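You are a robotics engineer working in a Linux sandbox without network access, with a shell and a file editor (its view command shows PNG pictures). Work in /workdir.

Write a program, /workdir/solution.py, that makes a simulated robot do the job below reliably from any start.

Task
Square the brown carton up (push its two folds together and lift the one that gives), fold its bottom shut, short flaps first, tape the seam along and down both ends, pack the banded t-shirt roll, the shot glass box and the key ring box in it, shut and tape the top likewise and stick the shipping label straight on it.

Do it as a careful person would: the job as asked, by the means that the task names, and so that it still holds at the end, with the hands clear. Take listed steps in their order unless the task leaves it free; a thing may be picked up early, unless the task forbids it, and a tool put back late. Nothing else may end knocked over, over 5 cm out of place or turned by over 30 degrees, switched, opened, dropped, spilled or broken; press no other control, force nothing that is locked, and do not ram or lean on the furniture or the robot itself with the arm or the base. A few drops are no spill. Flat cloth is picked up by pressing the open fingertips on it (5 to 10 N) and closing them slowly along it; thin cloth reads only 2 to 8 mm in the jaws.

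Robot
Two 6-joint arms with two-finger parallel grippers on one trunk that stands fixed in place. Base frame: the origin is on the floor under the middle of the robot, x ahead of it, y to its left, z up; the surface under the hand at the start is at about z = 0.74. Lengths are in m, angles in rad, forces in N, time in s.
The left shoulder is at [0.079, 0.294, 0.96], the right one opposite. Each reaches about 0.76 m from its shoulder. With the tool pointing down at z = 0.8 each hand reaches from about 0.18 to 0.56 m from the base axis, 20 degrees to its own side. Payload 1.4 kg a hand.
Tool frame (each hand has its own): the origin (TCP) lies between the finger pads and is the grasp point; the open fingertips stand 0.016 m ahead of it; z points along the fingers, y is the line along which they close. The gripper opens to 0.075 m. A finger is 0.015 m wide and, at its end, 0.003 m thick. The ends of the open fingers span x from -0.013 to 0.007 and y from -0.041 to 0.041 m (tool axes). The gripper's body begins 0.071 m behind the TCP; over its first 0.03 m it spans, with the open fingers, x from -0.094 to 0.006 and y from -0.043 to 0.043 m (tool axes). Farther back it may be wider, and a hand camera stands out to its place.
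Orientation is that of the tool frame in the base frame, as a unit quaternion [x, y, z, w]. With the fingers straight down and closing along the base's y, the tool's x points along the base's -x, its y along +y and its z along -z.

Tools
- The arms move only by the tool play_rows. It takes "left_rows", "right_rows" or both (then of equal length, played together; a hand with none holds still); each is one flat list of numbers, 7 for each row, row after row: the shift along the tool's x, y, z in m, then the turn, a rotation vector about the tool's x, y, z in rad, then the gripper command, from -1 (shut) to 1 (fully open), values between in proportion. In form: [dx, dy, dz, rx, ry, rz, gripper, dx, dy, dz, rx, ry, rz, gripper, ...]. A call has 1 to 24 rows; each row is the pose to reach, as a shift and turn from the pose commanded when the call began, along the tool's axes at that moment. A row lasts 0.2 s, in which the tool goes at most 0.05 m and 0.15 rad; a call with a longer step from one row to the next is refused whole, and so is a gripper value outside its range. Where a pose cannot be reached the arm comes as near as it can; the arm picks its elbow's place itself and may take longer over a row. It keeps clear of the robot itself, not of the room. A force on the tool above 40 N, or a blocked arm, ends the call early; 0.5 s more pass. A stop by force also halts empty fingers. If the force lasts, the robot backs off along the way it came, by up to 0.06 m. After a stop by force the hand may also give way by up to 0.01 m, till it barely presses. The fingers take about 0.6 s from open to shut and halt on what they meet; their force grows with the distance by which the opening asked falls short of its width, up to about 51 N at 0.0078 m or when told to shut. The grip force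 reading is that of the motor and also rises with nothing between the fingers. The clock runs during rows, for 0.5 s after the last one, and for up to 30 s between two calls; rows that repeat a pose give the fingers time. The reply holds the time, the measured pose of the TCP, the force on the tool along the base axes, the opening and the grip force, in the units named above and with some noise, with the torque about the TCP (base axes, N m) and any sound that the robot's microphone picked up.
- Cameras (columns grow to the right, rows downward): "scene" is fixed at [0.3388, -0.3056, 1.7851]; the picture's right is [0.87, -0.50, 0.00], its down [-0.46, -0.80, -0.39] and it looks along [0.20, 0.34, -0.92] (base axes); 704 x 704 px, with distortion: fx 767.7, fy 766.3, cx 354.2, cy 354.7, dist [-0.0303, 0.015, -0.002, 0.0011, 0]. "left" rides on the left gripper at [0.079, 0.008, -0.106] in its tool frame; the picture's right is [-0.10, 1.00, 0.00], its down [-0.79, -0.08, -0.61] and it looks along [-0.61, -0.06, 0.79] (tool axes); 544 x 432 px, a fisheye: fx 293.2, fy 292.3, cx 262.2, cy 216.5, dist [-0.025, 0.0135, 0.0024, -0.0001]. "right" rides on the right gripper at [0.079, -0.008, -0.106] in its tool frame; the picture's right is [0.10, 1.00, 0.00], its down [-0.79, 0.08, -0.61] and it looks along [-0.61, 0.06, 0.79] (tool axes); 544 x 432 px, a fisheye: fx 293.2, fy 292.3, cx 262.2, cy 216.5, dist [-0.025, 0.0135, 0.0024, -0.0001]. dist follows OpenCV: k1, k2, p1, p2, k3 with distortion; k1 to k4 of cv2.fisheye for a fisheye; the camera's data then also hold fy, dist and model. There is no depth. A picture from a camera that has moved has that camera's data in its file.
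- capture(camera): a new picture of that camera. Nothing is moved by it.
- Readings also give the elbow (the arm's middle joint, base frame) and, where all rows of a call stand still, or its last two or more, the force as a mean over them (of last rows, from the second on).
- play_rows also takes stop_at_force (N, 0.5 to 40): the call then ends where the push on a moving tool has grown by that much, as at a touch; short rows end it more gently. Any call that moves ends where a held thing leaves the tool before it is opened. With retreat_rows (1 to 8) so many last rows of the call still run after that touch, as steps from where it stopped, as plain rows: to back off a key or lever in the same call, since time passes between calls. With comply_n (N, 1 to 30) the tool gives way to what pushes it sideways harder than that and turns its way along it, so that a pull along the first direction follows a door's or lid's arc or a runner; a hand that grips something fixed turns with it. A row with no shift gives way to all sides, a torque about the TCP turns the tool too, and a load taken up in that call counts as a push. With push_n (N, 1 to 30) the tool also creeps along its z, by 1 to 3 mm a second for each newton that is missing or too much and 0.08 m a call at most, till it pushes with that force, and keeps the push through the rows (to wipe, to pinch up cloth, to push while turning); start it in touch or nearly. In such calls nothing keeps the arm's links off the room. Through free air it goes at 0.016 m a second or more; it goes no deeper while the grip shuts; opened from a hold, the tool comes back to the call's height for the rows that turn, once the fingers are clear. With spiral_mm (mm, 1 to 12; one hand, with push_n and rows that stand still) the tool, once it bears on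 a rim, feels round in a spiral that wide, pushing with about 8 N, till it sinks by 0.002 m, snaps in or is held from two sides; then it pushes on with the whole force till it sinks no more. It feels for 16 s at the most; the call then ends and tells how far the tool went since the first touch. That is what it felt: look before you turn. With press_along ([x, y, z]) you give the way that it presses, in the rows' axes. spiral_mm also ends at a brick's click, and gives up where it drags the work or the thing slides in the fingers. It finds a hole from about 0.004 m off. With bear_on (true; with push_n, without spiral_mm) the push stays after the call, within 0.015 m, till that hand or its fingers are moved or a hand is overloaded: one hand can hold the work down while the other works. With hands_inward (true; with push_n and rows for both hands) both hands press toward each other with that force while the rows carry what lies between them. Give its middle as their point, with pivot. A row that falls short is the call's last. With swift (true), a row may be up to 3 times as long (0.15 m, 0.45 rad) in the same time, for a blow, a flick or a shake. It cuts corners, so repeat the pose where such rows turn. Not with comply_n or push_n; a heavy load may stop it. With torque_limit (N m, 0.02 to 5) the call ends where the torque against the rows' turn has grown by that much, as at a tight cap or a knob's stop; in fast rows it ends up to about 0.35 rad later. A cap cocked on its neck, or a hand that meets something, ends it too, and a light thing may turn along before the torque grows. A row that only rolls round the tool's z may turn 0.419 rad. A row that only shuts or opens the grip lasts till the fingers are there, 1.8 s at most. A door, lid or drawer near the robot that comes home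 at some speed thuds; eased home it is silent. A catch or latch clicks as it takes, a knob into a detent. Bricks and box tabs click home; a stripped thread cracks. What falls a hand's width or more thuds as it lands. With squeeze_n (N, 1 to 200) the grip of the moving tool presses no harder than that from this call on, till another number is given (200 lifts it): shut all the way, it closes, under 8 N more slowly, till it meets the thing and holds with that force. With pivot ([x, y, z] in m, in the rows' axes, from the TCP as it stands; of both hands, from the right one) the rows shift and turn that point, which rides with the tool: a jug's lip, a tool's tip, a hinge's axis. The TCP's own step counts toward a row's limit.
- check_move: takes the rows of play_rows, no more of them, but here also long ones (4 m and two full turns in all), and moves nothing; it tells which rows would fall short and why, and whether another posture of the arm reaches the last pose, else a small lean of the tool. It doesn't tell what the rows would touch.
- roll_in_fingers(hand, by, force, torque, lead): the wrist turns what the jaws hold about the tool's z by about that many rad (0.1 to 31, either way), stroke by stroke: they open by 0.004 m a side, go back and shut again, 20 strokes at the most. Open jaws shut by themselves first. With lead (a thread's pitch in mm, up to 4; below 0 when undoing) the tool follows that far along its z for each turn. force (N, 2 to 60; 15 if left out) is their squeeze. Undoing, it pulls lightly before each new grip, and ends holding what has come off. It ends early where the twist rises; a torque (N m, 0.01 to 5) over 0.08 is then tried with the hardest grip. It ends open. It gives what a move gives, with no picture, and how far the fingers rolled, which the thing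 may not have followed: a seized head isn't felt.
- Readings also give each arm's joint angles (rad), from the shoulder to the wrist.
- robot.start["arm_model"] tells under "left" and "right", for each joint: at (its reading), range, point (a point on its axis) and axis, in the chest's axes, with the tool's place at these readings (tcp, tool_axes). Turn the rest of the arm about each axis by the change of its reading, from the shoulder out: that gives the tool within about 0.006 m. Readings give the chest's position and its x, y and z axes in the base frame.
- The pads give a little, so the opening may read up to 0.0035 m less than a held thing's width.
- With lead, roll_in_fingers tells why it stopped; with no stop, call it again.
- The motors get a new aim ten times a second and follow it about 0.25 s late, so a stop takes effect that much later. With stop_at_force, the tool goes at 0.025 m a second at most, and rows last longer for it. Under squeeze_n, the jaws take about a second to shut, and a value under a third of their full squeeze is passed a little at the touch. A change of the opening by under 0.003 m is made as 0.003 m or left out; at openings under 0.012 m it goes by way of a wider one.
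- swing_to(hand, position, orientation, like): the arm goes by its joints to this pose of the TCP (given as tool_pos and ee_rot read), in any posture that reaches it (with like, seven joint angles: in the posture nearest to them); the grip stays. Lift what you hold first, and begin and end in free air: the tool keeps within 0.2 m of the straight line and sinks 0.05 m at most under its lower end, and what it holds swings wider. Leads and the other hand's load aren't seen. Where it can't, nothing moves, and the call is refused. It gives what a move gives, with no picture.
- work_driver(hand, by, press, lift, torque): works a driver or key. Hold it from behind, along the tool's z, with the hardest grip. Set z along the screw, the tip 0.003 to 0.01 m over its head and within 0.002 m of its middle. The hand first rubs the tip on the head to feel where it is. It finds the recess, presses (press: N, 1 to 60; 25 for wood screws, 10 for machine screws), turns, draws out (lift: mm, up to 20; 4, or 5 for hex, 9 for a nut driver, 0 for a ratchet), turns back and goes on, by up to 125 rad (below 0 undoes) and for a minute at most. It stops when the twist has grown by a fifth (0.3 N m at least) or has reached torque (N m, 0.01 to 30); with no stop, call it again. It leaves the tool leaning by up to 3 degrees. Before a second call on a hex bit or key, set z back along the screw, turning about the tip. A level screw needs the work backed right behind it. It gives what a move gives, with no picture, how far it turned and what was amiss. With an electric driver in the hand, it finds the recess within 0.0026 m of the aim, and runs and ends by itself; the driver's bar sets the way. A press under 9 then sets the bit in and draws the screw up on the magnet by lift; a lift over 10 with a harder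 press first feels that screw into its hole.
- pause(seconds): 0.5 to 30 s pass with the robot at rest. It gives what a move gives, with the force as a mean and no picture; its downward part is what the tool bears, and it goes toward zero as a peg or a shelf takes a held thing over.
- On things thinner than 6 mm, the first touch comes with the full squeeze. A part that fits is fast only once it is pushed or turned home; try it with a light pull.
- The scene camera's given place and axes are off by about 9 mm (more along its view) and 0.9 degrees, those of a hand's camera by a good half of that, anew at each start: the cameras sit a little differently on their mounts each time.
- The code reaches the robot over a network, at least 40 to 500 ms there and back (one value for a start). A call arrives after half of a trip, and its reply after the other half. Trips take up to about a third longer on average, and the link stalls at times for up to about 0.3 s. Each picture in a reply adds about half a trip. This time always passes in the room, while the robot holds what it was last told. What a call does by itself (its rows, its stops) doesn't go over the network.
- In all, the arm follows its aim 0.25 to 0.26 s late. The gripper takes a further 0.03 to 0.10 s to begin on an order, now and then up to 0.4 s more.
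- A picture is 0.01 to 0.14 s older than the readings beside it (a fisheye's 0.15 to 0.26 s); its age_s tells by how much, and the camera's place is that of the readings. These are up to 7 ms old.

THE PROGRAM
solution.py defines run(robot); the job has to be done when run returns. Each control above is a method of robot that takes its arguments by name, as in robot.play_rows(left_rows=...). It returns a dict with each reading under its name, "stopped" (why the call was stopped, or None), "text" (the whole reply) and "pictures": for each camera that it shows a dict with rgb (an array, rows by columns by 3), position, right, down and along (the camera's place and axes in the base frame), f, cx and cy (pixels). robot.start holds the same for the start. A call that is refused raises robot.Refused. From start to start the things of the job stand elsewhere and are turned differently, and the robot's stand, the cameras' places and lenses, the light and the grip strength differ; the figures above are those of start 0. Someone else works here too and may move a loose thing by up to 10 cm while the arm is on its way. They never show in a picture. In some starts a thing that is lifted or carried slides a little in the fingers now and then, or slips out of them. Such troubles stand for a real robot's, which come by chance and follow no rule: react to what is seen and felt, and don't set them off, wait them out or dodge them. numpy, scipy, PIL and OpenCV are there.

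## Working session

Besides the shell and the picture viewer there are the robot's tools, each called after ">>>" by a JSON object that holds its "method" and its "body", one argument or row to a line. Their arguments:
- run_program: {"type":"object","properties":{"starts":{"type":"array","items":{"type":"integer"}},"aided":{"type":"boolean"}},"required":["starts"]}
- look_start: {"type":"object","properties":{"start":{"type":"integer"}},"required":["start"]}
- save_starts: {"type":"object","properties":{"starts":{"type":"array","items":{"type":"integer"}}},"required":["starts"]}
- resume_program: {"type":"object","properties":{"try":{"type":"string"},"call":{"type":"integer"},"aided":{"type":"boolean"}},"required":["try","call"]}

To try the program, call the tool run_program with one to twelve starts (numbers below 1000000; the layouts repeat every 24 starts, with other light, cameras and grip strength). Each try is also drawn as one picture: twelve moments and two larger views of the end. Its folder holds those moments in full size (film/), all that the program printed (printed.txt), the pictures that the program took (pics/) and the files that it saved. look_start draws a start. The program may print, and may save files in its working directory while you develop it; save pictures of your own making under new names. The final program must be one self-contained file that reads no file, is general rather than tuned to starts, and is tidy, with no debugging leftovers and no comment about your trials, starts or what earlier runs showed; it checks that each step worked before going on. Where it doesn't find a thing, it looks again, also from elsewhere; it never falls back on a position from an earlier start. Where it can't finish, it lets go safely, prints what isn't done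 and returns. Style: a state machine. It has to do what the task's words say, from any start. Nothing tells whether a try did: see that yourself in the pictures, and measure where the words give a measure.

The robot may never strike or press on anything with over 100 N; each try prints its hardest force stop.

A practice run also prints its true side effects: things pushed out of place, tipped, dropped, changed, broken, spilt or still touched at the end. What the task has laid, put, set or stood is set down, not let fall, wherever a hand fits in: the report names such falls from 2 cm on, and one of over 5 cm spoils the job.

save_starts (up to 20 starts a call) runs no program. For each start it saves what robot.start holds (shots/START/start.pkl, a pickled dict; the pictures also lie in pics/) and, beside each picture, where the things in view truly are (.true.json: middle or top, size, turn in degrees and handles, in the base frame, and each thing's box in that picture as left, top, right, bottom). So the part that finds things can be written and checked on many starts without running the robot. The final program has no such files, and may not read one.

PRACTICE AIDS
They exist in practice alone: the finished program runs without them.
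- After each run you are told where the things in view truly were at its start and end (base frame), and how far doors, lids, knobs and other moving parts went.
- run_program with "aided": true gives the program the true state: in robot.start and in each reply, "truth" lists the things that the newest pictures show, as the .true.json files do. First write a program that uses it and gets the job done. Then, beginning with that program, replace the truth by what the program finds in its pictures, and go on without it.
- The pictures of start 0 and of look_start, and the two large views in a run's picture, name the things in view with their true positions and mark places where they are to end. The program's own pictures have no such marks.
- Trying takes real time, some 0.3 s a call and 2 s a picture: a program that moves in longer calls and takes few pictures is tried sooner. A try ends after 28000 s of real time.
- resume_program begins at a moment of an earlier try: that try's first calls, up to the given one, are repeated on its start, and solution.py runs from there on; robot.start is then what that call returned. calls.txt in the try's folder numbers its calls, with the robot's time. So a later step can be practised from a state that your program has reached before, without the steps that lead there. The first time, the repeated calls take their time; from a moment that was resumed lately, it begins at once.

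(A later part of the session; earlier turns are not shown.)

```bash
cd /workdir; sed -n '/== turn_over/,$p' runs/112_start102/log.txt | cut -c1-220 | head -60; cat src/2_arms.py | sed -n 1,360p
```

```text
== turn_over #325 t=700
  #326 scene find_carton c [0.43  0.015 0.865] yaw 23.8 up 1.00 shear 1 flaps [90. 90. 90. 90.] | off [-2.   1.1 -1.2] -0.2 shear 0 flaps [ 0. -0.  0. -0.] (0.1s)
  check hanging #334 c [0.409 0.029 0.87 ] yaw 9.5 up 0.91 shear -0 flaps [0. 0. 0. 1.] 
  #338 scene find_carton c [0.371 0.042 0.793] yaw 6.9 up 1.00 shear -0 flaps [-2. -1.  4.  3.] | off [-3.6  0.1  0.6] -0.1 shear 0 flaps [-2. -2.  4.  2.] (2.6s)
== pack #338 t=731
  #340 scene find_thing t-shirt roll [0.281 0.322 0.74 ] yaw 59.1 | off [-1.7  1.9  0. ] 0.1 (0.2s)
  #341 scene find_carton c [0.372 0.042 0.793] yaw 7.0 up 1.00 shear -0 flaps [-2. -1.  4.  3.] | off [-3.5  0.1  0.6] -0.0 shear 0 flaps [-2.  0.  4.  2.] (2.8s)
  #344 left still_there t-shirt roll 0.9 [ 0.  -0.6  0.2]
low [ 0.007 -0.003  0.009]
== pack #352 t=767
  #354 scene find_thing shot glass box [ 0.3   -0.304  0.74 ] yaw -44.3 | off [-2.7 -0.9  0. ] -0.3 (0.3s)
  #356 scene find_carton c [0.372 0.041 0.793] yaw 7.1 up 1.00 shear -1 flaps [-2. -1.  4.  3.] | off [-3.3 -0.1  1. ] -0.2 shear -0 flaps [-2. -1.  4. -0.] (2.7s)
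  #358 right still_there shot glass box 0.85 [0.1 1.  0. ]
low [ 0.002 -0.001  0.001]
== pack #366 t=800
  #368 right find_thing key ring box [ 0.237 -0.378  0.74 ] yaw -90.1 | off [-4.9 -1.2  0. ] -0.1 (0.7s)
  #369 scene find_carton c [0.372 0.041 0.793] yaw 7.1 up 1.00 shear -0 flaps [-2. -1.  4.  2.] | off [-3.1  0.5  1. ] -0.2 shear -0 flaps [-2. -1.  4. -0.] (2.6s)
  #371 right still_there key ring box 0.93 [2.3 0.4 0. ]
** TROUBLE pack #374 the right hand cannot reach ['pack:2135', 'choose:284']
== pack #385 t=832
  #387 right find_thing key ring box [ 0.236 -0.376  0.74 ] yaw -90.0 | off [-4.7 -0.1  0. ] -0.0 (0.5s)
  #388 scene find_carton c [0.372 0.041 0.793] yaw 7.1 up 1.00 shear -0 flaps [-2. -1.  4.  2.] | off [-3.1  0.5  1. ] -0.2 shear -0 flaps [-2. -1.  4. -0.] (2.7s)
  #390 right still_there key ring box 0.93 [ 1.6 -0.7 -0.3]
** TROUBLE pack #393 the right hand cannot reach ['pack:2135', 'choose:284']
== pack #404 t=864
  #406 right find_thing key ring box [ 0.235 -0.376  0.74 ] yaw -90.0 | off [-4.6 -0.2  0. ] -0.0 (0.4s)
  #407 scene find_carton c [0.372 0.041 0.793] yaw 7.1 up 1.00 shear -0 flaps [-2. -1.  4.  2.] | off [-3.1  0.5  1. ] -0.2 shear -0 flaps [-2. -1.  4.  0.] (2.6s)
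  #409 right still_there key ring box 0.93 [ 2.1 -0.3 -0.3]
** TROUBLE pack #412 the right hand cannot reach ['pack:2135', 'choose:284']
== pack #423 t=896
  #425 right find_thing key ring box [ 0.234 -0.378  0.74 ] yaw -90.0 | off [-4.7 -0.9  0. ] 0.0 (0.7s)
  #426 scene find_carton c [0.372 0.041 0.793] yaw 7.1 up 1.00 shear -0 flaps [-2. -1.  4.  2.] | off [-3.1  0.5  1. ] -0.2 shear -0 flaps [-2. -1.  4. -0.] (2.8s)
  #428 right still_there key ring box 0.93 [ 2.1 -0.5 -0.3]
** TROUBLE pack #431 the right hand cannot reach ['pack:2135', 'choose:284']
== END pack #442 t=929
# -------------------------------------------------------------------------------------------------------------- arms

UPPER_ARM, FOREARM, FOREARM_BEND, WRIST = 0.264, np.hypot(0.245, 0.06), np.arctan2(0.06, 0.245), 0.074
WRIST_IN_TOOL = np.array([-0.044, 0.0, -0.1663])
FINGERTIP, CAMERA_IN_TOOL = np.array([0.0, 0.0, 0.016]), np.array([0.079, 0.0, -0.106])
DOWN = axes_zx(-UP, -X)
WIDE_OPEN = 0.075
JOINT_LOW = np.array([-2.583, -1.536, 0.035, -1.536, 0.035, -2.059])
JOINT_HIGH = np.array([3.019, 2.059, 3.054, 1.536, 3.107, 2.059])
JOINT_STIFFNESS = np.array([80.0, 80.0, 80.0, 10.0, 10.0, 10.0])
GUARDED_BALLS = np.array([[-0.044, 0, -0.125, 0.071], [-0.044, 0, -0.085, 0.042], [0.085, 0, -0.11, 0.032], [0, 0, 0, 0.035]])
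GUARDED_ELBOW = 0.035
STAND = [box(pose(), [-0.3, -0.8, 0.5], [0.16, 0.8, 0.84]), box(pose(), [-0.3, -0.2, 0.5], [0.06, 0.2, 1.5]),
         box(pose(), [0, 0.24, 0.8], [0.098, 0.36, 1.0]), box(pose(), [0, -0.36, 0.8], [0.098, -0.24, 1.0])]
CLUTTER_TOP, TABLE_EDGE = TABLE + 0.075, 0.2
MAP_CORNER, MAP_CELL, MAP_SHAPE = np.array([0.1, -0.75]), 0.005, (160, 300)
NO_BALLS = np.zeros((0, 4))


def tip(place, axes, point=FINGERTIP):
    """The tool pose that has the given axes and puts a point of the tool, by default the shut fingertips, at a place."""
    return pose(np.asarray(place, float) - axes @ point, axes)


def hand_balls(opening):
    """The gripper as balls (x, y, z, radius) in the tool's frame."""
    w = opening / 2
    finger = np.array([[-0.003, w + 0.002, 0.006, 0.010], [-0.008, w + 0.004, -0.015, 0.014], [-0.028, w + 0.004, -0.018, 0.012],
                       [-0.012, w + 0.007, -0.045, 0.018], [-0.047, w + 0.007, -0.047, 0.018],
                       [-0.018, w + 0.007, -0.078, 0.024], [-0.070, w + 0.007, -0.078, 0.024]])
    body = [[-0.044, 0, -0.088, 0.042], [-0.044, 0, -0.125, 0.055], [0.035, 0, -0.118, 0.018], [0.085, 0, -0.11, 0.03]]
    return np.vstack([finger, finger * [1, -1, 1, 1], body])


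class Links:
    """An arm's geometry. The offsets are what its joints truly stand beyond their readings; the shift moves its base."""

    def __init__(self, side, offsets=np.zeros(6), shift=ORIGIN):
        self.side, self.offsets, self.base = side, offsets, np.array([0.06, 0.3 * side, 0.96]) + shift

    def forward(self, q):
        """The tool's poses and the places of shoulder, elbow, knuckle and wrist, for rows of joint readings."""
        s, q = self.side, q + self.offsets
        azimuth, pitch = -s * q[..., 0:1], q[..., 1:4].sum(-1, keepdims=True) - np.pi / 2
        yaw, roll = s * (q[..., 4:5] - np.pi / 2), -s * q[..., 5:6]
        out = np.concatenate([np.cos(azimuth), np.sin(azimuth), 0 * azimuth], -1)

        def leaning(angle):
            return np.sin(angle) * out + np.cos(angle) * UP

        shoulder = self.base + 0.02 * out
        elbow = shoulder + UPPER_ARM * leaning(q[..., 1:2])
        knuckle = elbow + FOREARM * leaning(q[..., 1:2] + q[..., 2:3] - FOREARM_BEND)
        wrist = knuckle + WRIST * leaning(pitch + np.pi / 2)
        z = np.cos(yaw) * leaning(pitch + np.pi / 2) + np.sin(yaw) * np.cross(UP, out)
        x = -np.cos(roll) * leaning(pitch) - np.sin(roll) * np.cross(z, leaning(pitch))
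        T = np.zeros(q.shape[:-1] + (4, 4))
        T[..., :3, :3] = np.stack([x, np.cross(z, x), z], -1)
        T[..., :3, 3] = wrist - T[..., :3, :3] @ WRIST_IN_TOOL
        T[..., 3, 3] = 1
        return T, (shoulder, elbow, knuckle, wrist)

    def solve(self, T):
        """The joint readings for tool poses, and the room left to the nearest limit (rad; below 0 when out of reach)."""
        s, T = self.side, np.asarray(T)
        x, z = T[..., :3, 0], T[..., :3, 2]
        wrist = T[..., :3, 3] + T[..., :3, :3] @ WRIST_IN_TOOL - self.base
        azimuth = np.arctan2(wrist[..., 1], wrist[..., 0])
        out = np.stack([np.cos(azimuth), np.sin(azimuth), 0 * azimuth], -1)
        yaw = np.arcsin(np.clip((z * np.cross(UP, out)).sum(-1), -1, 1))
        pitch = (np.arctan2(-z[..., 2], (z * out).sum(-1)) + 1.6) % (2 * np.pi) - 1.6
        under = -np.sin(pitch)[..., None] * out - np.cos(pitch)[..., None] * UP
        r, h = (wrist * out).sum(-1) - 0.02 - WRIST * np.cos(pitch), wrist[..., 2] + WRIST * np.sin(pitch)
        far = np.hypot(r, h)
        bend = np.arccos(np.clip((far ** 2 - UPPER_ARM ** 2 - FOREARM ** 2) / (2 * UPPER_ARM * FOREARM), -1, 1))
        lift = np.arctan2(r, h) - np.arctan2(FOREARM * np.sin(bend), UPPER_ARM + FOREARM * np.cos(bend))
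        elbow = bend + FOREARM_BEND
        roll = np.arctan2((np.cross(under, x) * z).sum(-1), (under * x).sum(-1))
        q = np.stack([-s * azimuth, lift, elbow, pitch - lift - elbow + np.pi / 2, np.pi / 2 + s * yaw, -s * roll], -1) - self.offsets
        return q, np.minimum(np.minimum(q - JOINT_LOW, JOINT_HIGH - q).min(-1), 12 * (UPPER_ARM + FOREARM - far))

    def true_pose(self, read):
        """Where the tool is when the robot reads it at a pose."""
        return self.forward(Links(self.side).solve(read)[0])[0]

    def balls(self, q, tool):
        """The centres and radii of the balls that stand for the arm: six up to the knuckle, knuckle, wrist, then the tool's."""
        T, (shoulder, elbow, knuckle, wrist) = self.forward(q)
        links = [(shoulder + elbow) / 2] + [elbow + t * (knuckle - elbow) for t in (0, 0.2, 0.4, 0.6, 0.8, 1)] + [wrist]
        held = tool[:, :3] @ np.swapaxes(T[..., :3, :3], -1, -2) + T[..., None, :3, 3]
        return np.concatenate([np.stack(links, -2), held], -2), np.array([0.05, 0.05, 0.04, 0.04, 0.04, 0.04, 0.06, 0.06, *tool[:, 3]])

    def reach(self, T):
        """The least room to the joints' limits (rad), to the robot's stand and from the camera to the table (0.1 for each cm)."""
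        q, room = self.solve(T)
        centres = Links(self.side).balls(q, GUARDED_BALLS)[0][..., 6:, :]
        radii = np.array([0.04, 0.04, *GUARDED_BALLS[:, 3]])
        clear = [(box_distance(centres, b) - radii).min(-1) for b in STAND] + [centres[..., 4, 2] - radii[4] - TABLE]
        return np.minimum(room, 10 * np.min(clear, axis=0))

    def bearing(self, place):
        return float(np.degrees(np.arctan2(place[1] - self.base[1], place[0] - self.base[0])))


@dataclass
class Room:
    """What an arm has to keep clear of: boxes, a map of the distances to the clutter on the table, and the other arm."""
    boxes: list
    clutter: np.ndarray
    other_arm: tuple = None

    def distances(self, points):
        """The distances of points from the clutter and from each box."""
        cell = np.clip(np.round((points[..., :2] - MAP_CORNER) / MAP_CELL).astype(int), 0, np.array(MAP_SHAPE) - 1)
        clutter = np.hypot(self.clutter[cell[..., 0], cell[..., 1]], np.maximum(points[..., 2] - CLUTTER_TOP, 0))
        return np.stack([clutter] + [box_distance(points, b) for b in self.boxes], -1)

    def clearances(self, arm, q, tool):
        """The least distances of an arm from the table (first), the stand, the things and the other arm."""
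        centres, radii = arm.balls(q, tool)
        lower, sizes = centres[..., 4:, :], radii[4:]
        least = [(lower[..., 2] - sizes).min(-1) - TABLE] + [(box_distance(lower[..., 2:, :], b) - sizes[2:]).min(-1) for b in STAND]
        least += list(np.moveaxis((self.distances(lower) - sizes[:, None]).min(-2), -1, 0))
        if self.other_arm is not None:
            others, other_radii = self.other_arm
            square = (centres ** 2).sum(-1)[..., None] + (others ** 2).sum(-1) - 2 * centres @ others.T
            least.append((np.sqrt(np.maximum(square, 0)) - radii[:, None] - other_radii).min((-1, -2)))
        return np.stack(least, -1)


def ease(arm, poses, room, tool):
    """The room that an arm has at the worst of its poses: to its limits (rad), or to the things (0.1 at a touch, 0.15 for each cm)."""
    clear = room.clearances(arm, arm.solve(poses)[0], tool)[..., 1 + len(STAND):].min((-1, -2))
    return np.minimum(arm.reach(poses).min(-1), 0.1 + 15 * clear)


def choose(arm, poses_for, options, room, tool, cost=lambda *option: 0.0):
    """The option whose poses are easiest, less its cost."""
    options = list(options)
    poses = np.array([poses_for(*option) for option in options])
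    in_reach = arm.reach(poses).min(-1)
    score = np.minimum(ease(arm, poses, room, tool), 0.35) + 5 * np.minimum(in_reach - 0.05, 0)
    best = int(np.argmax(score - [cost(*option) for option in options]))
    if in_reach[best] < 0:
        raise Trouble(f"the {arm.name} hand cannot reach")
    return options[best]


def find_way(arm, start, goal, tool, room, margin):
    """Rows of joint angles that lead from start to goal round the obstacles, and how far they cut into the margin."""
    ends = arm.solve([start, goal])[0]
    tight = np.minimum(room.clearances(arm, ends, tool), margin)
    end_balls = arm.balls(ends, tool)[0]
    t = np.linspace(0, 1, 12, endpoint=False)[:, None]

    def lay(vias):
        knots = [np.broadcast_to(ends[0], vias[:, 0].shape), *np.swapaxes(vias, 0, 1), np.broadcast_to(ends[1], vias[:, 0].shape)]
        return np.concatenate([a[:, None] + t * (b - a)[:, None] for a, b in zip(knots, knots[1:])] + [knots[-1][:, None]], 1)

    def judge(vias):
        q = lay(vias)
        centres = arm.balls(q, tool)[0]
        away = [np.linalg.norm(centres - balls, axis=-1).max(-1)[..., None] for balls in end_balls]
        wanted = np.minimum(margin, np.minimum(*[clear + 0.12 * d for clear, d in zip(tight, away)]))
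        cut = np.maximum(wanted - room.clearances(arm, q, tool), 0).max(-1)
        outward = np.stack([np.cos(q[..., 0]), -arm.side * np.sin(q[..., 0])], -1)
        cut = np.maximum(cut, 0.07 - ((centres[..., 7, :2] - arm.base[:2]) * outward).sum(-1))
        steps = np.linalg.norm(np.diff(centres, axis=1), axis=-1).max(-1)
        carried_high = 3 * (arm.load.weight > 0) * centres[..., -1, 2].max(1)
        return steps.sum(1) + 2 * (steps ** 2).sum(1) + carried_high + 60 * cut.max(1) + 10 * cut.sum(1), cut.max(1)

    def limited(vias):
        return np.clip(vias, np.maximum(JOINT_LOW + 0.06, [-9, -9, 0.55, -9, -9, -9]), JOINT_HIGH - 0.06)

    seeds = [[ends[0] + k / 4 * (ends[1] - ends[0]) for k in (1, 2, 3)]]
    for back, height in ((0.0, 0.05), (0.0, 0.12), (0.05, 0.03), (0.06, 0.1)):
        first, last = arm.solve([raised(backed(T, back), height) for T in (start, goal)])[0]
        seeds += [limited(np.array([first, (first + last) / 2 - [0, lift, 0, -lift, 0, 0], last])) for lift in (0, 0.3)]
    seeds, dice, found = np.array(seeds), np.random.default_rng(0), []
    costs, cuts = judge(seeds)
    for i in np.argsort(costs)[:3]:
        best, cost, cut = seeds[i], costs[i], cuts[i]
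        for rounds in range(35):
            if cut < 0.002 and (i == 0 or rounds > 10):
                break
            noise = dice.choice([0.03, 0.08, 0.2, 0.5], (32, 1, 1)) * (dice.normal(size=(32, 1, 6)) + dice.normal(size=(32, 3, 6)))
            tries = limited(best + noise * (dice.random((32, 3, 1)) < 0.6))
            new_costs, new_cuts = judge(tries)
            k = int(np.argmin(new_costs))
            if new_costs[k] < cost:
                best, cost, cut = tries[k], new_costs[k], new_cuts[k]
        found.append((cut, best))
        if cut < 0.3 * margin:
            break
    cut, best = min(found, key=lambda way: way[0])
    return lay(best[None])[0], cut


def thinned(poses, step=0.04, turn=7.5):
    """The same way in as few rows as the limits of a row allow."""
    fine = [poses[0]]
    for A, B in zip(poses, poses[1:]):
        d, a = apart(A, B)
        n = int(5 * max(d / step, a / turn)) + 1
        fine += [blend(A, B, (i + 1) / n) for i in range(n)]
    rows = [fine[0]]
    for T, following in zip(fine[1:], fine[2:]):
        if not near(rows[-1], following, step, turn):
            rows.append(T)
    return rows[1:] + [fine[-1]]


Load = namedtuple("Load", "balls weight middle point", defaults=(NO_BALLS, 0.0, FINGERTIP, FINGERTIP))
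Load.__doc__ = "What a hand holds, in the tool's frame: its shape, weight, centre of mass and the point that does the pushing."


class Arm(Links):
    """An arm that is moved by true tool poses in the base frame, with its give under loads and pushes allowed for."""

    def __init__(self, rig, name, side):
        super().__init__(side)
        self.rig, self.name, self.other, self.load, self.held = rig, name, None, Load(), None
        self.jaws, self.sent, self.goal, self.push = self.opening, self.read, self.at, ORIGIN

    def take_aim(self):
        """Gives the arm its aim as a pose rather than a step, since a stopped call leaves it unknown."""
        try:
            self.rig.last = self.rig.robot.swing_to(hand=self.name, position=self.sent[:3, 3].tolist(), like=list(self.rig.last[self.name + "_joint angles"]),
                                                    orientation=Rotation.from_matrix(self.sent[:3, :3]).as_quat().tolist())
        except self.rig.robot.Refused:
            self.sent, self.goal, self.push = self.read, self.at, ORIGIN

    def adopt(self, links):
        self.offsets, self.base = links.offsets, links.base
        self.goal = self.true_pose(self.sent)

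    @property
    def read(self):
        last = self.rig.last
        return pose(last[self.name + "_tool_pos"], Rotation.from_quat(last[self.name + "_ee_rot"]).as_matrix())

    @property
    def at(self):
        return self.true_pose(self.read)

    @property
    def opening(self):
        return self.rig.last[self.name + "_finger_gap"]

    @property
    def tool(self):
        return np.vstack([hand_balls(max(self.opening, self.jaws)), self.load.balls])

    def shape(self, T=None):
        return self.balls(self.solve(self.at if T is None else T)[0], self.tool)

    def aim(self, T, push):
        """The pose to ask for so that the tool is at T while it bears its load and exerts the push."""
        q, load = self.solve(T)[0], self.load
        nearby = self.forward(q + np.vstack([np.zeros(6), 1e-5 * np.eye(6)]))[0]
        work = (nearby @ [*load.middle, 1])[:, 2] * load.weight + (nearby @ [*load.point, 1])[:, :3] @ push
        return Links(self.side).forward(q + (work[1:] - work[0]) / 1e-5 / JOINT_STIFFNESS)[0]

    def move(self, way, push=None, **options):
        self.rig.go({self: way}, push=None if push is None else {self: push}, **options)

    def grip(self, width, squeeze=200):
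        """Sets the jaws and returns the opening that they come to. A springy thing may halt the call; it is then repeated."""
        goal, self.jaws = self.goal, width
        try:
            self.move(goal, hold=4, squeeze_n=squeeze)
        except Trouble:
            self.move(goal, hold=3, squeeze_n=squeeze)
        return self.opening

    def settle(self, goal, rounds=1):
        """Takes out what friction and load have left between the tool and a place."""
        for _ in range(rounds):
            miss = goal[:3, 3] - self.at[:3, 3]
            if np.linalg.norm(miss) > 0.0015:
                self.move(moved(self.goal, np.clip(miss, -0.015, 0.015)), step=0.006)

    def travel(self, goal, room, width=None, margin=0.02):
        """Goes to a pose through free air and sets the jaws on the way."""
        if self.reach(goal) < -0.02:
            raise Trouble(f"the {self.name} hand cannot reach")
        if width is not None:
            self.jaws = width
        centres, radii = self.other.shape()
        radii[1:4] += GUARDED_ELBOW
        q, cut = find_way(self, self.goal, goal, self.tool, replace(room, other_arm=(centres, radii)), margin)
        if cut > 0.8 * margin:
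            raise Trouble(f"the {self.name} arm finds no free way")
        self.push = ORIGIN
        self.rig.play({self: thinned([self.goal, *self.forward(q[1:-1])[0], goal]) + [goal]})


class Rig:
    """The link to the robot, which plays the moves of one arm or of both."""

    def __init__(self, robot):
        self.robot, self.last, self.sounds = robot, robot.start, []
        self.arms = left, right = Arm(self, "left", 1.0), Arm(self, "right", -1.0)
        left.other, right.other = right, left

    def play(self, paths, pushes=None, **options):
        """Plays equally long lists of poses, one for each arm that moves."""
        count = len(next(iter(paths.values())))
        pushes = pushes or {arm: [arm.push] * count for arm in paths}
        table, before = [], {arm: arm.sent for arm in paths}
        for k in range(count):
            aims = {arm: arm.aim(paths[arm][k], pushes[arm][k]) for arm in paths}
            n = int(max(max(d / 0.049, a / 8.45) for d, a in (apart(before[arm], aims[arm]) for arm in paths))) + 1
            table += [{arm: blend(before[arm], aims[arm], (i + 1) / n) for arm in paths} for i in range(n)]
            before = aims
        for part in np.array_split(np.arange(len(table)), -(-len(table) // 24)):
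            rows = {}
            for arm in paths:
                grip = np.clip(2 * arm.jaws / WIDE_OPEN - 1, -1, 1)
                steps = [inv(arm.sent) @ table[k][arm] for k in part]
                rows[arm.name + "_rows"] = [round(float(v), 6) for D in steps
                                            for v in (*D[:3, 3], *Rotation.from_matrix(D[:3, :3]).as_rotvec(), grip)]
            try:
                self.last = self.robot.play_rows(**rows, **options)
            except self.robot.Refused as refusal:
                raise Trouble(f"a move was refused: {refusal}") from None
            self.sounds += re.findall(r"\w+", " ".join(re.findall(r"heard: (.*)", self.last["text"])))
            for arm in paths:
                arm.sent, arm.goal, arm.push = table[part[-1]][arm], paths[arm][-1], pushes[arm][-1]
            if trouble := self.last["stopped"] or ("out of reach" in self.last["text"] and "a pose was out of reach"):
                for arm in paths:
                    arm.sent, arm.goal, arm.push = arm.aim(arm.at, ORIGIN), arm.at, ORIGIN
                for arm in self.arms:
                    arm.take_aim()
                raise Trouble(trouble)

    def go(self, ways, step=0.04, turn=8.0, hold=0, push=None, **options):
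        """Moves arms together through their poses, by at most `step` and `turn` a row, and adds `hold` rows at rest.

        `push` gives for an arm the force to exert at each of its poses, or one force for all; it stays until changed."""
        push = push or {}
        ways = {arm: np.reshape(ways.get(arm, arm.goal), (-1, 4, 4)) for arm in self.arms if arm in ways or arm in push}
        legs = max(len(way) for way in ways.values())
        ways = {arm: [arm.goal, *way, *[way[-1]] * (legs - len(way))] for arm, way in ways.items()}
        forces = {arm: [arm.push, *np.broadcast_to(push.get(arm, arm.push), (legs, 3))] for arm in ways}
        paths, pushes = {arm: [] for arm in ways}, {arm: [] for arm in ways}
        for k in range(legs):
            gaps = [apart(way[k], way[k + 1]) for way in ways.values()]
            change = max(np.linalg.norm(f[k + 1] - f[k]) for f in forces.values())
            n = max(1, int(np.ceil(max(change / 3, *(max(d / step, a / turn) for d, a in gaps)) - 1e-6)))
            shares = [(i + 1) / n for i in range(n)] + [1.0] * (hold if k == legs - 1 else 0)
            for arm, way in ways.items():
                paths[arm] += [blend(way[k], way[k + 1], t) for t in shares]
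                pushes[arm] += [forces[arm][k] + t * (forces[arm][k + 1] - forces[arm][k]) for t in shares]
        self.play(paths, pushes, **options)

    def picture(self, camera):
        return self.robot.capture(camera=camera)["pictures"][camera]
```

```bash
cd /workdir; cat dev/lib.py | head -80; cat src/3_things.py; grep -h "check hanging" -A1 runs/112_start*/log.txt | cut -c1-150
```

```text
import glob,json,pickle,os,sys,time
exec(compile("".join(open(f).read() for f in sorted(glob.glob('/workdir/src/*.py'))),'src','exec'))
np.set_printoptions(precision=3, suppress=True, linewidth=220)
def picture(p):
    p=p.replace('.png',''); d=json.load(open(p+'.json')); d['rgb']=cv2.imread(p+'.png')[...,::-1]; return d
def save(n,im,g=1): cv2.imwrite(f'/workdir/tmp/{n}.png',(255*(np.clip(im,0,255)[...,::-1]/255.)**g).astype(np.uint8))
def sheet(n,ims,cols,g=1):
    H=max(i.shape[0] for i in ims);W=max(i.shape[1] for i in ims)
    ims=[cv2.copyMakeBorder(np.ascontiguousarray(i).astype(np.uint8),0,H-i.shape[0]+2,0,W-i.shape[1]+2,0) for i in ims]
    while len(ims)%cols: ims.append(np.zeros_like(ims[0]))
    save(n,np.vstack([np.hstack(ims[k:k+cols]) for k in range(0,len(ims),cols)]),g)
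def label_im(im,t): im=np.ascontiguousarray(im); cv2.putText(im,str(t),(3,12),0,0.42,(0,255,0),1); return im
def records(d):
    out=[]
    with open(d+'/views.pkl','rb') as f:
        while True:
            try: out.append(pickle.load(f))
            except EOFError: break
    files=sorted([f for f in glob.glob(d+'/pics/*.png') if not os.path.basename(f).startswith('000')],key=lambda f:int(os.path.basename(f).split('_')[0]))
    ns=[r['n'] for r in out if r['kind']=='view']; file=dict(zip(ns[::-1],files[::-1]))
    for r in out:
        r['file']=file.get(r['n']); r['dir']=d; r['args']=[Carton(*a[1:]) if isinstance(a,tuple) and a and isinstance(a[0],str) and a[0]=='carton' else a for a in r['args']]
        r['T']={t['name'].replace('brown carton ',''):t for t in r['truth']}
    return out
def view_of(r,correction=None):
    v=View(picture(r['file']),r['blockers']); v.pose=v.given@(r['correction'] if correction is None else correction); return v
def rundirs(*ns): return [d for n in ns for d in sorted(glob.glob('/workdir/runs/%03d_*'%n),key=lambda d:int(d.split('start')[-1].split('_')[0]))]
_h=open('/workdir/dev/harness.py').read(); exec(_h[_h.index('TRUE_NAME ='):_h.index('def plain')])
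def true_camera(v,T,report=False):
    """correction of the scene camera from things with truth"""
    P,U=[],[]
    for n in (*GOODS,LABEL):
        t=true_thing(T,n)
        if t is None: continue
        sp,l=LOOKS[n].find(v,t[:2,3]-0.04,t[:2,3]+0.04)
        if l>0.75:
            z=np.median(LOOKS[n].points[:,2]); P.append([*t[:2,3],z]); U.append(v.project([sp[0],sp[1],z]))
    P,U=np.array(P),np.array(U); keep=v.pose
    def res(c):
        v.pose=v.given@pose(c[:3]*[0.006,0.006,0.012],Rotation.from_rotvec(0.009*c[3:]).as_matrix())
        return np.concatenate([((v.project(P)-U)/0.6).ravel(),c])
    r=res(least_squares(res,np.zeros(6)).x); C=inv(v.given)@v.pose; v.pose=keep
    if report: print('   true cam',len(P),'px rms %.2f'%(0.6*np.sqrt((r[:-6]**2).mean())),r[-6:])
    return C
def on_level(v,px,z):
    p=np.array([0.4,0,z])
    for _ in range(8):
        J=np.column_stack([(v.project(p+1e-4*e)-v.project(p))/1e-4 for e in (X,Y)]); p[:2]+=np.linalg.solve(J,px-v.project(p))
    return p

HANDS=("left","right"); SIDE={"left":1.0,"right":-1.0}
def load_ck(run,start,n):
    f=glob.glob('/workdir/runs/%03d_start%d/ck_%04d_*.pkl'%(run,start,n))[0]; d=pickle.load(open(f,'rb')); j=d['job']
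    for k,v in j.items():
        if isinstance(v,tuple) and v and isinstance(v[0],str) and v[0]=='carton': j[k]=Carton(*v[1:])
    j['clutter']=j['clutter'].astype(float)
    j['arms']=[Links(a['side'],a['offsets'],a['base']-np.array([0.06,0.3*a['side'],0.96])) for a in d['arms']]
    return j
# ------------------------------------------------------------------------------------------------------------ things

HALF_LONG, HALF_WIDE, HALF_HIGH, FLAP, BOARD = 0.1067, 0.0767, 0.053, 0.074, 0.0035
SHORT_FLAPS, LONG_FLAPS = (0, 2), (1, 3)
FLAT_SHEAR = 88.0


@dataclass(frozen=True)
class Carton:
    """The carton. Its frame has x along the seam and z out of the end that is being worked on.

    The sides are numbered from +x round by +y. `flaps` and `under` tell how far the flaps at this end and at the other
    are folded in; `shear` is how far the walls are from square."""
    frame: np.ndarray
    shear: float = 0.0
    flaps: tuple = (0.0, 0.0, 0.0, 0.0)
    under: tuple = (0.0, 0.0, 0.0, 0.0)

    @property
    def standing(self):
        return self.frame[2, 2] > 0.7

    def hinge(self, k):
        """The frame of a flap's crease: x along it, y inward, z up the wall."""
        across = np.array([sin(self.shear), cos(self.shear), 0.0])
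        sign = 1 if k < 2 else -1
        if k in LONG_FLAPS:
            inside, axes = sign * (HALF_WIDE - BOARD / 2) * across + 0.051 * UP, axes_zy(UP, -sign * Y)
        else:
            inside, axes = sign * (HALF_LONG - BOARD / 2) * X + 0.047 * UP, axes_zx(UP, sign * across)
        return self.frame @ pose(inside - BOARD / 2 * axes[:, 1], axes)

    def flap(self, k, angle=None):
        return self.hinge(k) @ pose(axes=rot(X, -(self.flaps[k] if angle is None else angle)))

    def folded(self, k, angle):
        return replace(self, flaps=tuple(float(angle) if i == k else a for i, a in enumerate(self.flaps)))

    def at(self, frame):
        return replace(self, frame=frame)

    def reversed(self):
        """The same carton, with the other end as the one that is being worked on."""
        order = (0, 3, 2, 1)
        return Carton(self.frame @ pose(axes=rot(X, 180)), -self.shear, tuple(self.under[k] for k in order),
                      tuple(self.flaps[k] for k in order))

    def boxes(self, skip=None):
        """Its shape as obstacles, which may leave one flap out."""
        half = np.array([HALF_LONG + HALF_WIDE * abs(sin(self.shear)), HALF_WIDE * cos(self.shear)]) + 0.003
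        shapes = [box(self.frame, [*-half, -HALF_HIGH - FLAP * cos(min(self.under))], [*half, HALF_HIGH])]
        for k in range(4):
            n = 0.105 if k in LONG_FLAPS else 0.074
            if k != skip:
                shapes.append(box(self.flap(k), [-n, -0.002, 0], [n, 0.002, FLAP]))
        return shapes


def lying(x, y, yaw, shear):
    """The carton on a long wall, with the end that is being worked on to the left of the seam's direction."""
    axes = rot(UP, yaw) @ np.column_stack([X, -UP, Y])
    return Carton(pose([x, y, TABLE + BOARD + (HALF_WIDE - BOARD / 2) * cos(shear)], axes), shear)


Good = namedtuple("Good", "size hand grip_height squeeze side lean")
GOODS = {"t-shirt roll": Good((0.15, 0.054, 0.04), "left", 0.026, 15, 0.036, 20),
         "shot glass box": Good((0.088, 0.045, 0.045), "right", 0.032, 15, 0.028, 10),
         "key ring box": Good((0.09, 0.05, 0.026), "right", 0.024, 15, 0.028, 6)}
CARTON, GUN, LABEL = "carton", "tape gun", "label"

# The gun's frame is in the middle of its handle, with x toward the head and z up while it lies on its side.
GUN_HEIGHT, GUN_WEIGHT, HANDLE_WIDTH, ROLLER_RADIUS = TABLE + 0.029, 3.8, 0.022, 0.0125
ROLLER, ROLL_TOP, GUN_MIDDLE = np.array([[0.234, -0.033, 0.0], [0.127, 0.027, 0.024], [0.115, 0.01, 0.0]])
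TAPE_GRIP = pose([0.045, 0, -0.004], axes_zx(-UP, X))
GUN_BALLS = np.array([[-0.045, 0, 0, 0.02], [-0.015, 0, 0, 0.02], [0.015, 0, 0, 0.02], [0.05, 0, 0, 0.02], [0.127, 0.027, 0, 0.058],
                      [0.1, -0.01, -0.018, 0.014], [0.19, -0.015, 0, 0.026], [0.234, -0.033, 0.014, 0.0135],
                      [0.234, -0.033, -0.014, 0.0135]])

# The label's frame is in its middle, with x away from the end that overhangs the feeder.
LABEL_HEIGHT, LABEL_LENGTH, LABEL_NIP = TABLE + 0.075, 0.114, np.array([-0.04, 0, 0])
HEIGHTS = {GUN: GUN_HEIGHT, LABEL: LABEL_HEIGHT}


def thing_boxes(name, T):
    """The shape of a loose thing, or of the label with its feeder, at a pose."""
    if name == GUN:
        return [box(T, [-0.06, -0.012, -0.029], [0.06, 0.012, 0.016]), box(T, [0.06, -0.03, -0.029], [0.185, 0.082, 0.029]),
                box(T, [0.18, -0.047, -0.029], [0.248, 0.02, 0.029])]
    if name == LABEL:
        return [box(T, [-0.033, -0.06, -0.075], [0.085, 0.06, 0]), box(T, [-0.057, -0.038, -0.002], [0, 0.038, 0])]
    length, width, height = GOODS[name].size
    return [box(T, [-length / 2, -width / 2, 0], [length / 2, width / 2, height])]


  check hanging #355 c [0.396 0.027 0.871] yaw 10.1 up 0.86 shear -1 flaps [0. 1. 0. 1.] 
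  #359 scene find_carton None (16.4s)
--
  check hanging #302 c [0.397 0.028 0.872] yaw 10.1 up 0.76 shear -1 flaps [0. 0. 0. 0.] 
  #306 scene find_carton c [0.363 0.041 0.793] yaw 7.1 up 1.00 shear -0 flaps [-3.  1.  5.  1.] | off [-2.2  1.6  0.6] 0.0 shear 1 flaps [-3.  1.  5. 
--
  check hanging #334 c [0.409 0.029 0.87 ] yaw 9.5 up 0.91 shear -0 flaps [0. 0. 0. 1.] 
  #338 scene find_carton c [0.371 0.042 0.793] yaw 6.9 up 1.00 shear -0 flaps [-2. -1.  4.  3.] | off [-3.6  0.1  0.6] -0.1 shear 0 flaps [-2. -2.  4.
--
  check hanging #290 c [0.409 0.037 0.867] yaw -0.2 up 0.97 shear -1 flaps [0. 0. 0. 1.] 
  #294 scene find_carton c [0.367 0.041 0.793] yaw -7.6 up 1.00 shear -0 flaps [-3. -1.  5.  0.] | off [-2.1  0.4  0.6] -0.1 shear 0 flaps [-3. -1.  5
--
  check hanging #332 c [0.403 0.029 0.871] yaw 9.8 up 0.93 shear -1 flaps [ 0. -0.  0.  1.] 
  #336 scene find_carton c [0.364 0.038 0.793] yaw 5.5 up 1.00 shear -1 flaps [-2. -2.  4. 10.] | off [-3.4 -2.5  0.6] 0.0 shear -0 flaps [-2. -2.  4.
--
  check hanging #304 c [0.41  0.036 0.867] yaw 0.8 up 0.99 shear -0 flaps [-0.  0.  0.  1.] 
  #309 scene find_carton c [0.363 0.04  0.793] yaw -6.1 up 1.00 shear -0 flaps [-2.  3.  2. -2.] | off [-3.3 -1.2  0.8] 0.3 shear 0 flaps [-2.  2.  2.
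--
  check hanging #316 c [0.404 0.034 0.866] yaw 11.7 up 0.93 shear -1 flaps [0. 0. 0. 1.] 
  #321 scene find_carton c [0.371 0.042 0.793] yaw 0.5 up 1.00 shear -2 flaps [-1. -1.  0.  3.] | off [-1.4 -0.6  0.6] -0.5 shear -1 flaps [-1. -1.  0
--
  check hanging #359 c [0.414 0.032 0.865] yaw 13.0 up 0.97 shear -0 flaps [0. 1. 0. 1.] 
  #364 scene find_carton c [0.373 0.04  0.793] yaw 8.7 up 1.00 shear 0 flaps [-0.  2.  3.  0.] | off [-3.3 -1.4  0.6] 0.5 shear 1 flaps [-0.  2.  3. -
--
  check hanging #311 c [0.411 0.031 0.866] yaw 10.6 up 0.96 shear -1 flaps [0. 1. 0. 1.] 
  #315 scene find_carton c [0.37  0.041 0.793] yaw 3.3 up 1.00 shear -0 flaps [-2. -1.  3.  1.] | off [-3.4 -0.8  0.6] -0.2 shear 0 flaps [-2. -2.  3.
--
  check hanging #312 c [0.421 0.031 0.865] yaw 12.3 up 0.98 shear -0 flaps [0. 0. 0. 1.] 
  #317 scene find_carton c [0.378 0.042 0.793] yaw 8.0 up 1.00 shear -1 flaps [-0.  0.  3.  0.] | off [-0.5 -0.2  0.6] 0.2 shear -0 flaps [-0.  0.  3.
--
  check hanging #308 c [0.426 0.031 0.868] yaw 14.0 up 0.99 shear -0 flaps [0. 1. 0. 1.] 
  #313 scene find_carton c [0.374 0.044 0.793] yaw 8.3 up 1.00 shear -2 flaps [ 8.  3. -2. -1.] | off [-1.2  1.   0.7] 0.2 shear -1 flaps [ 8.  2. -2.
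```

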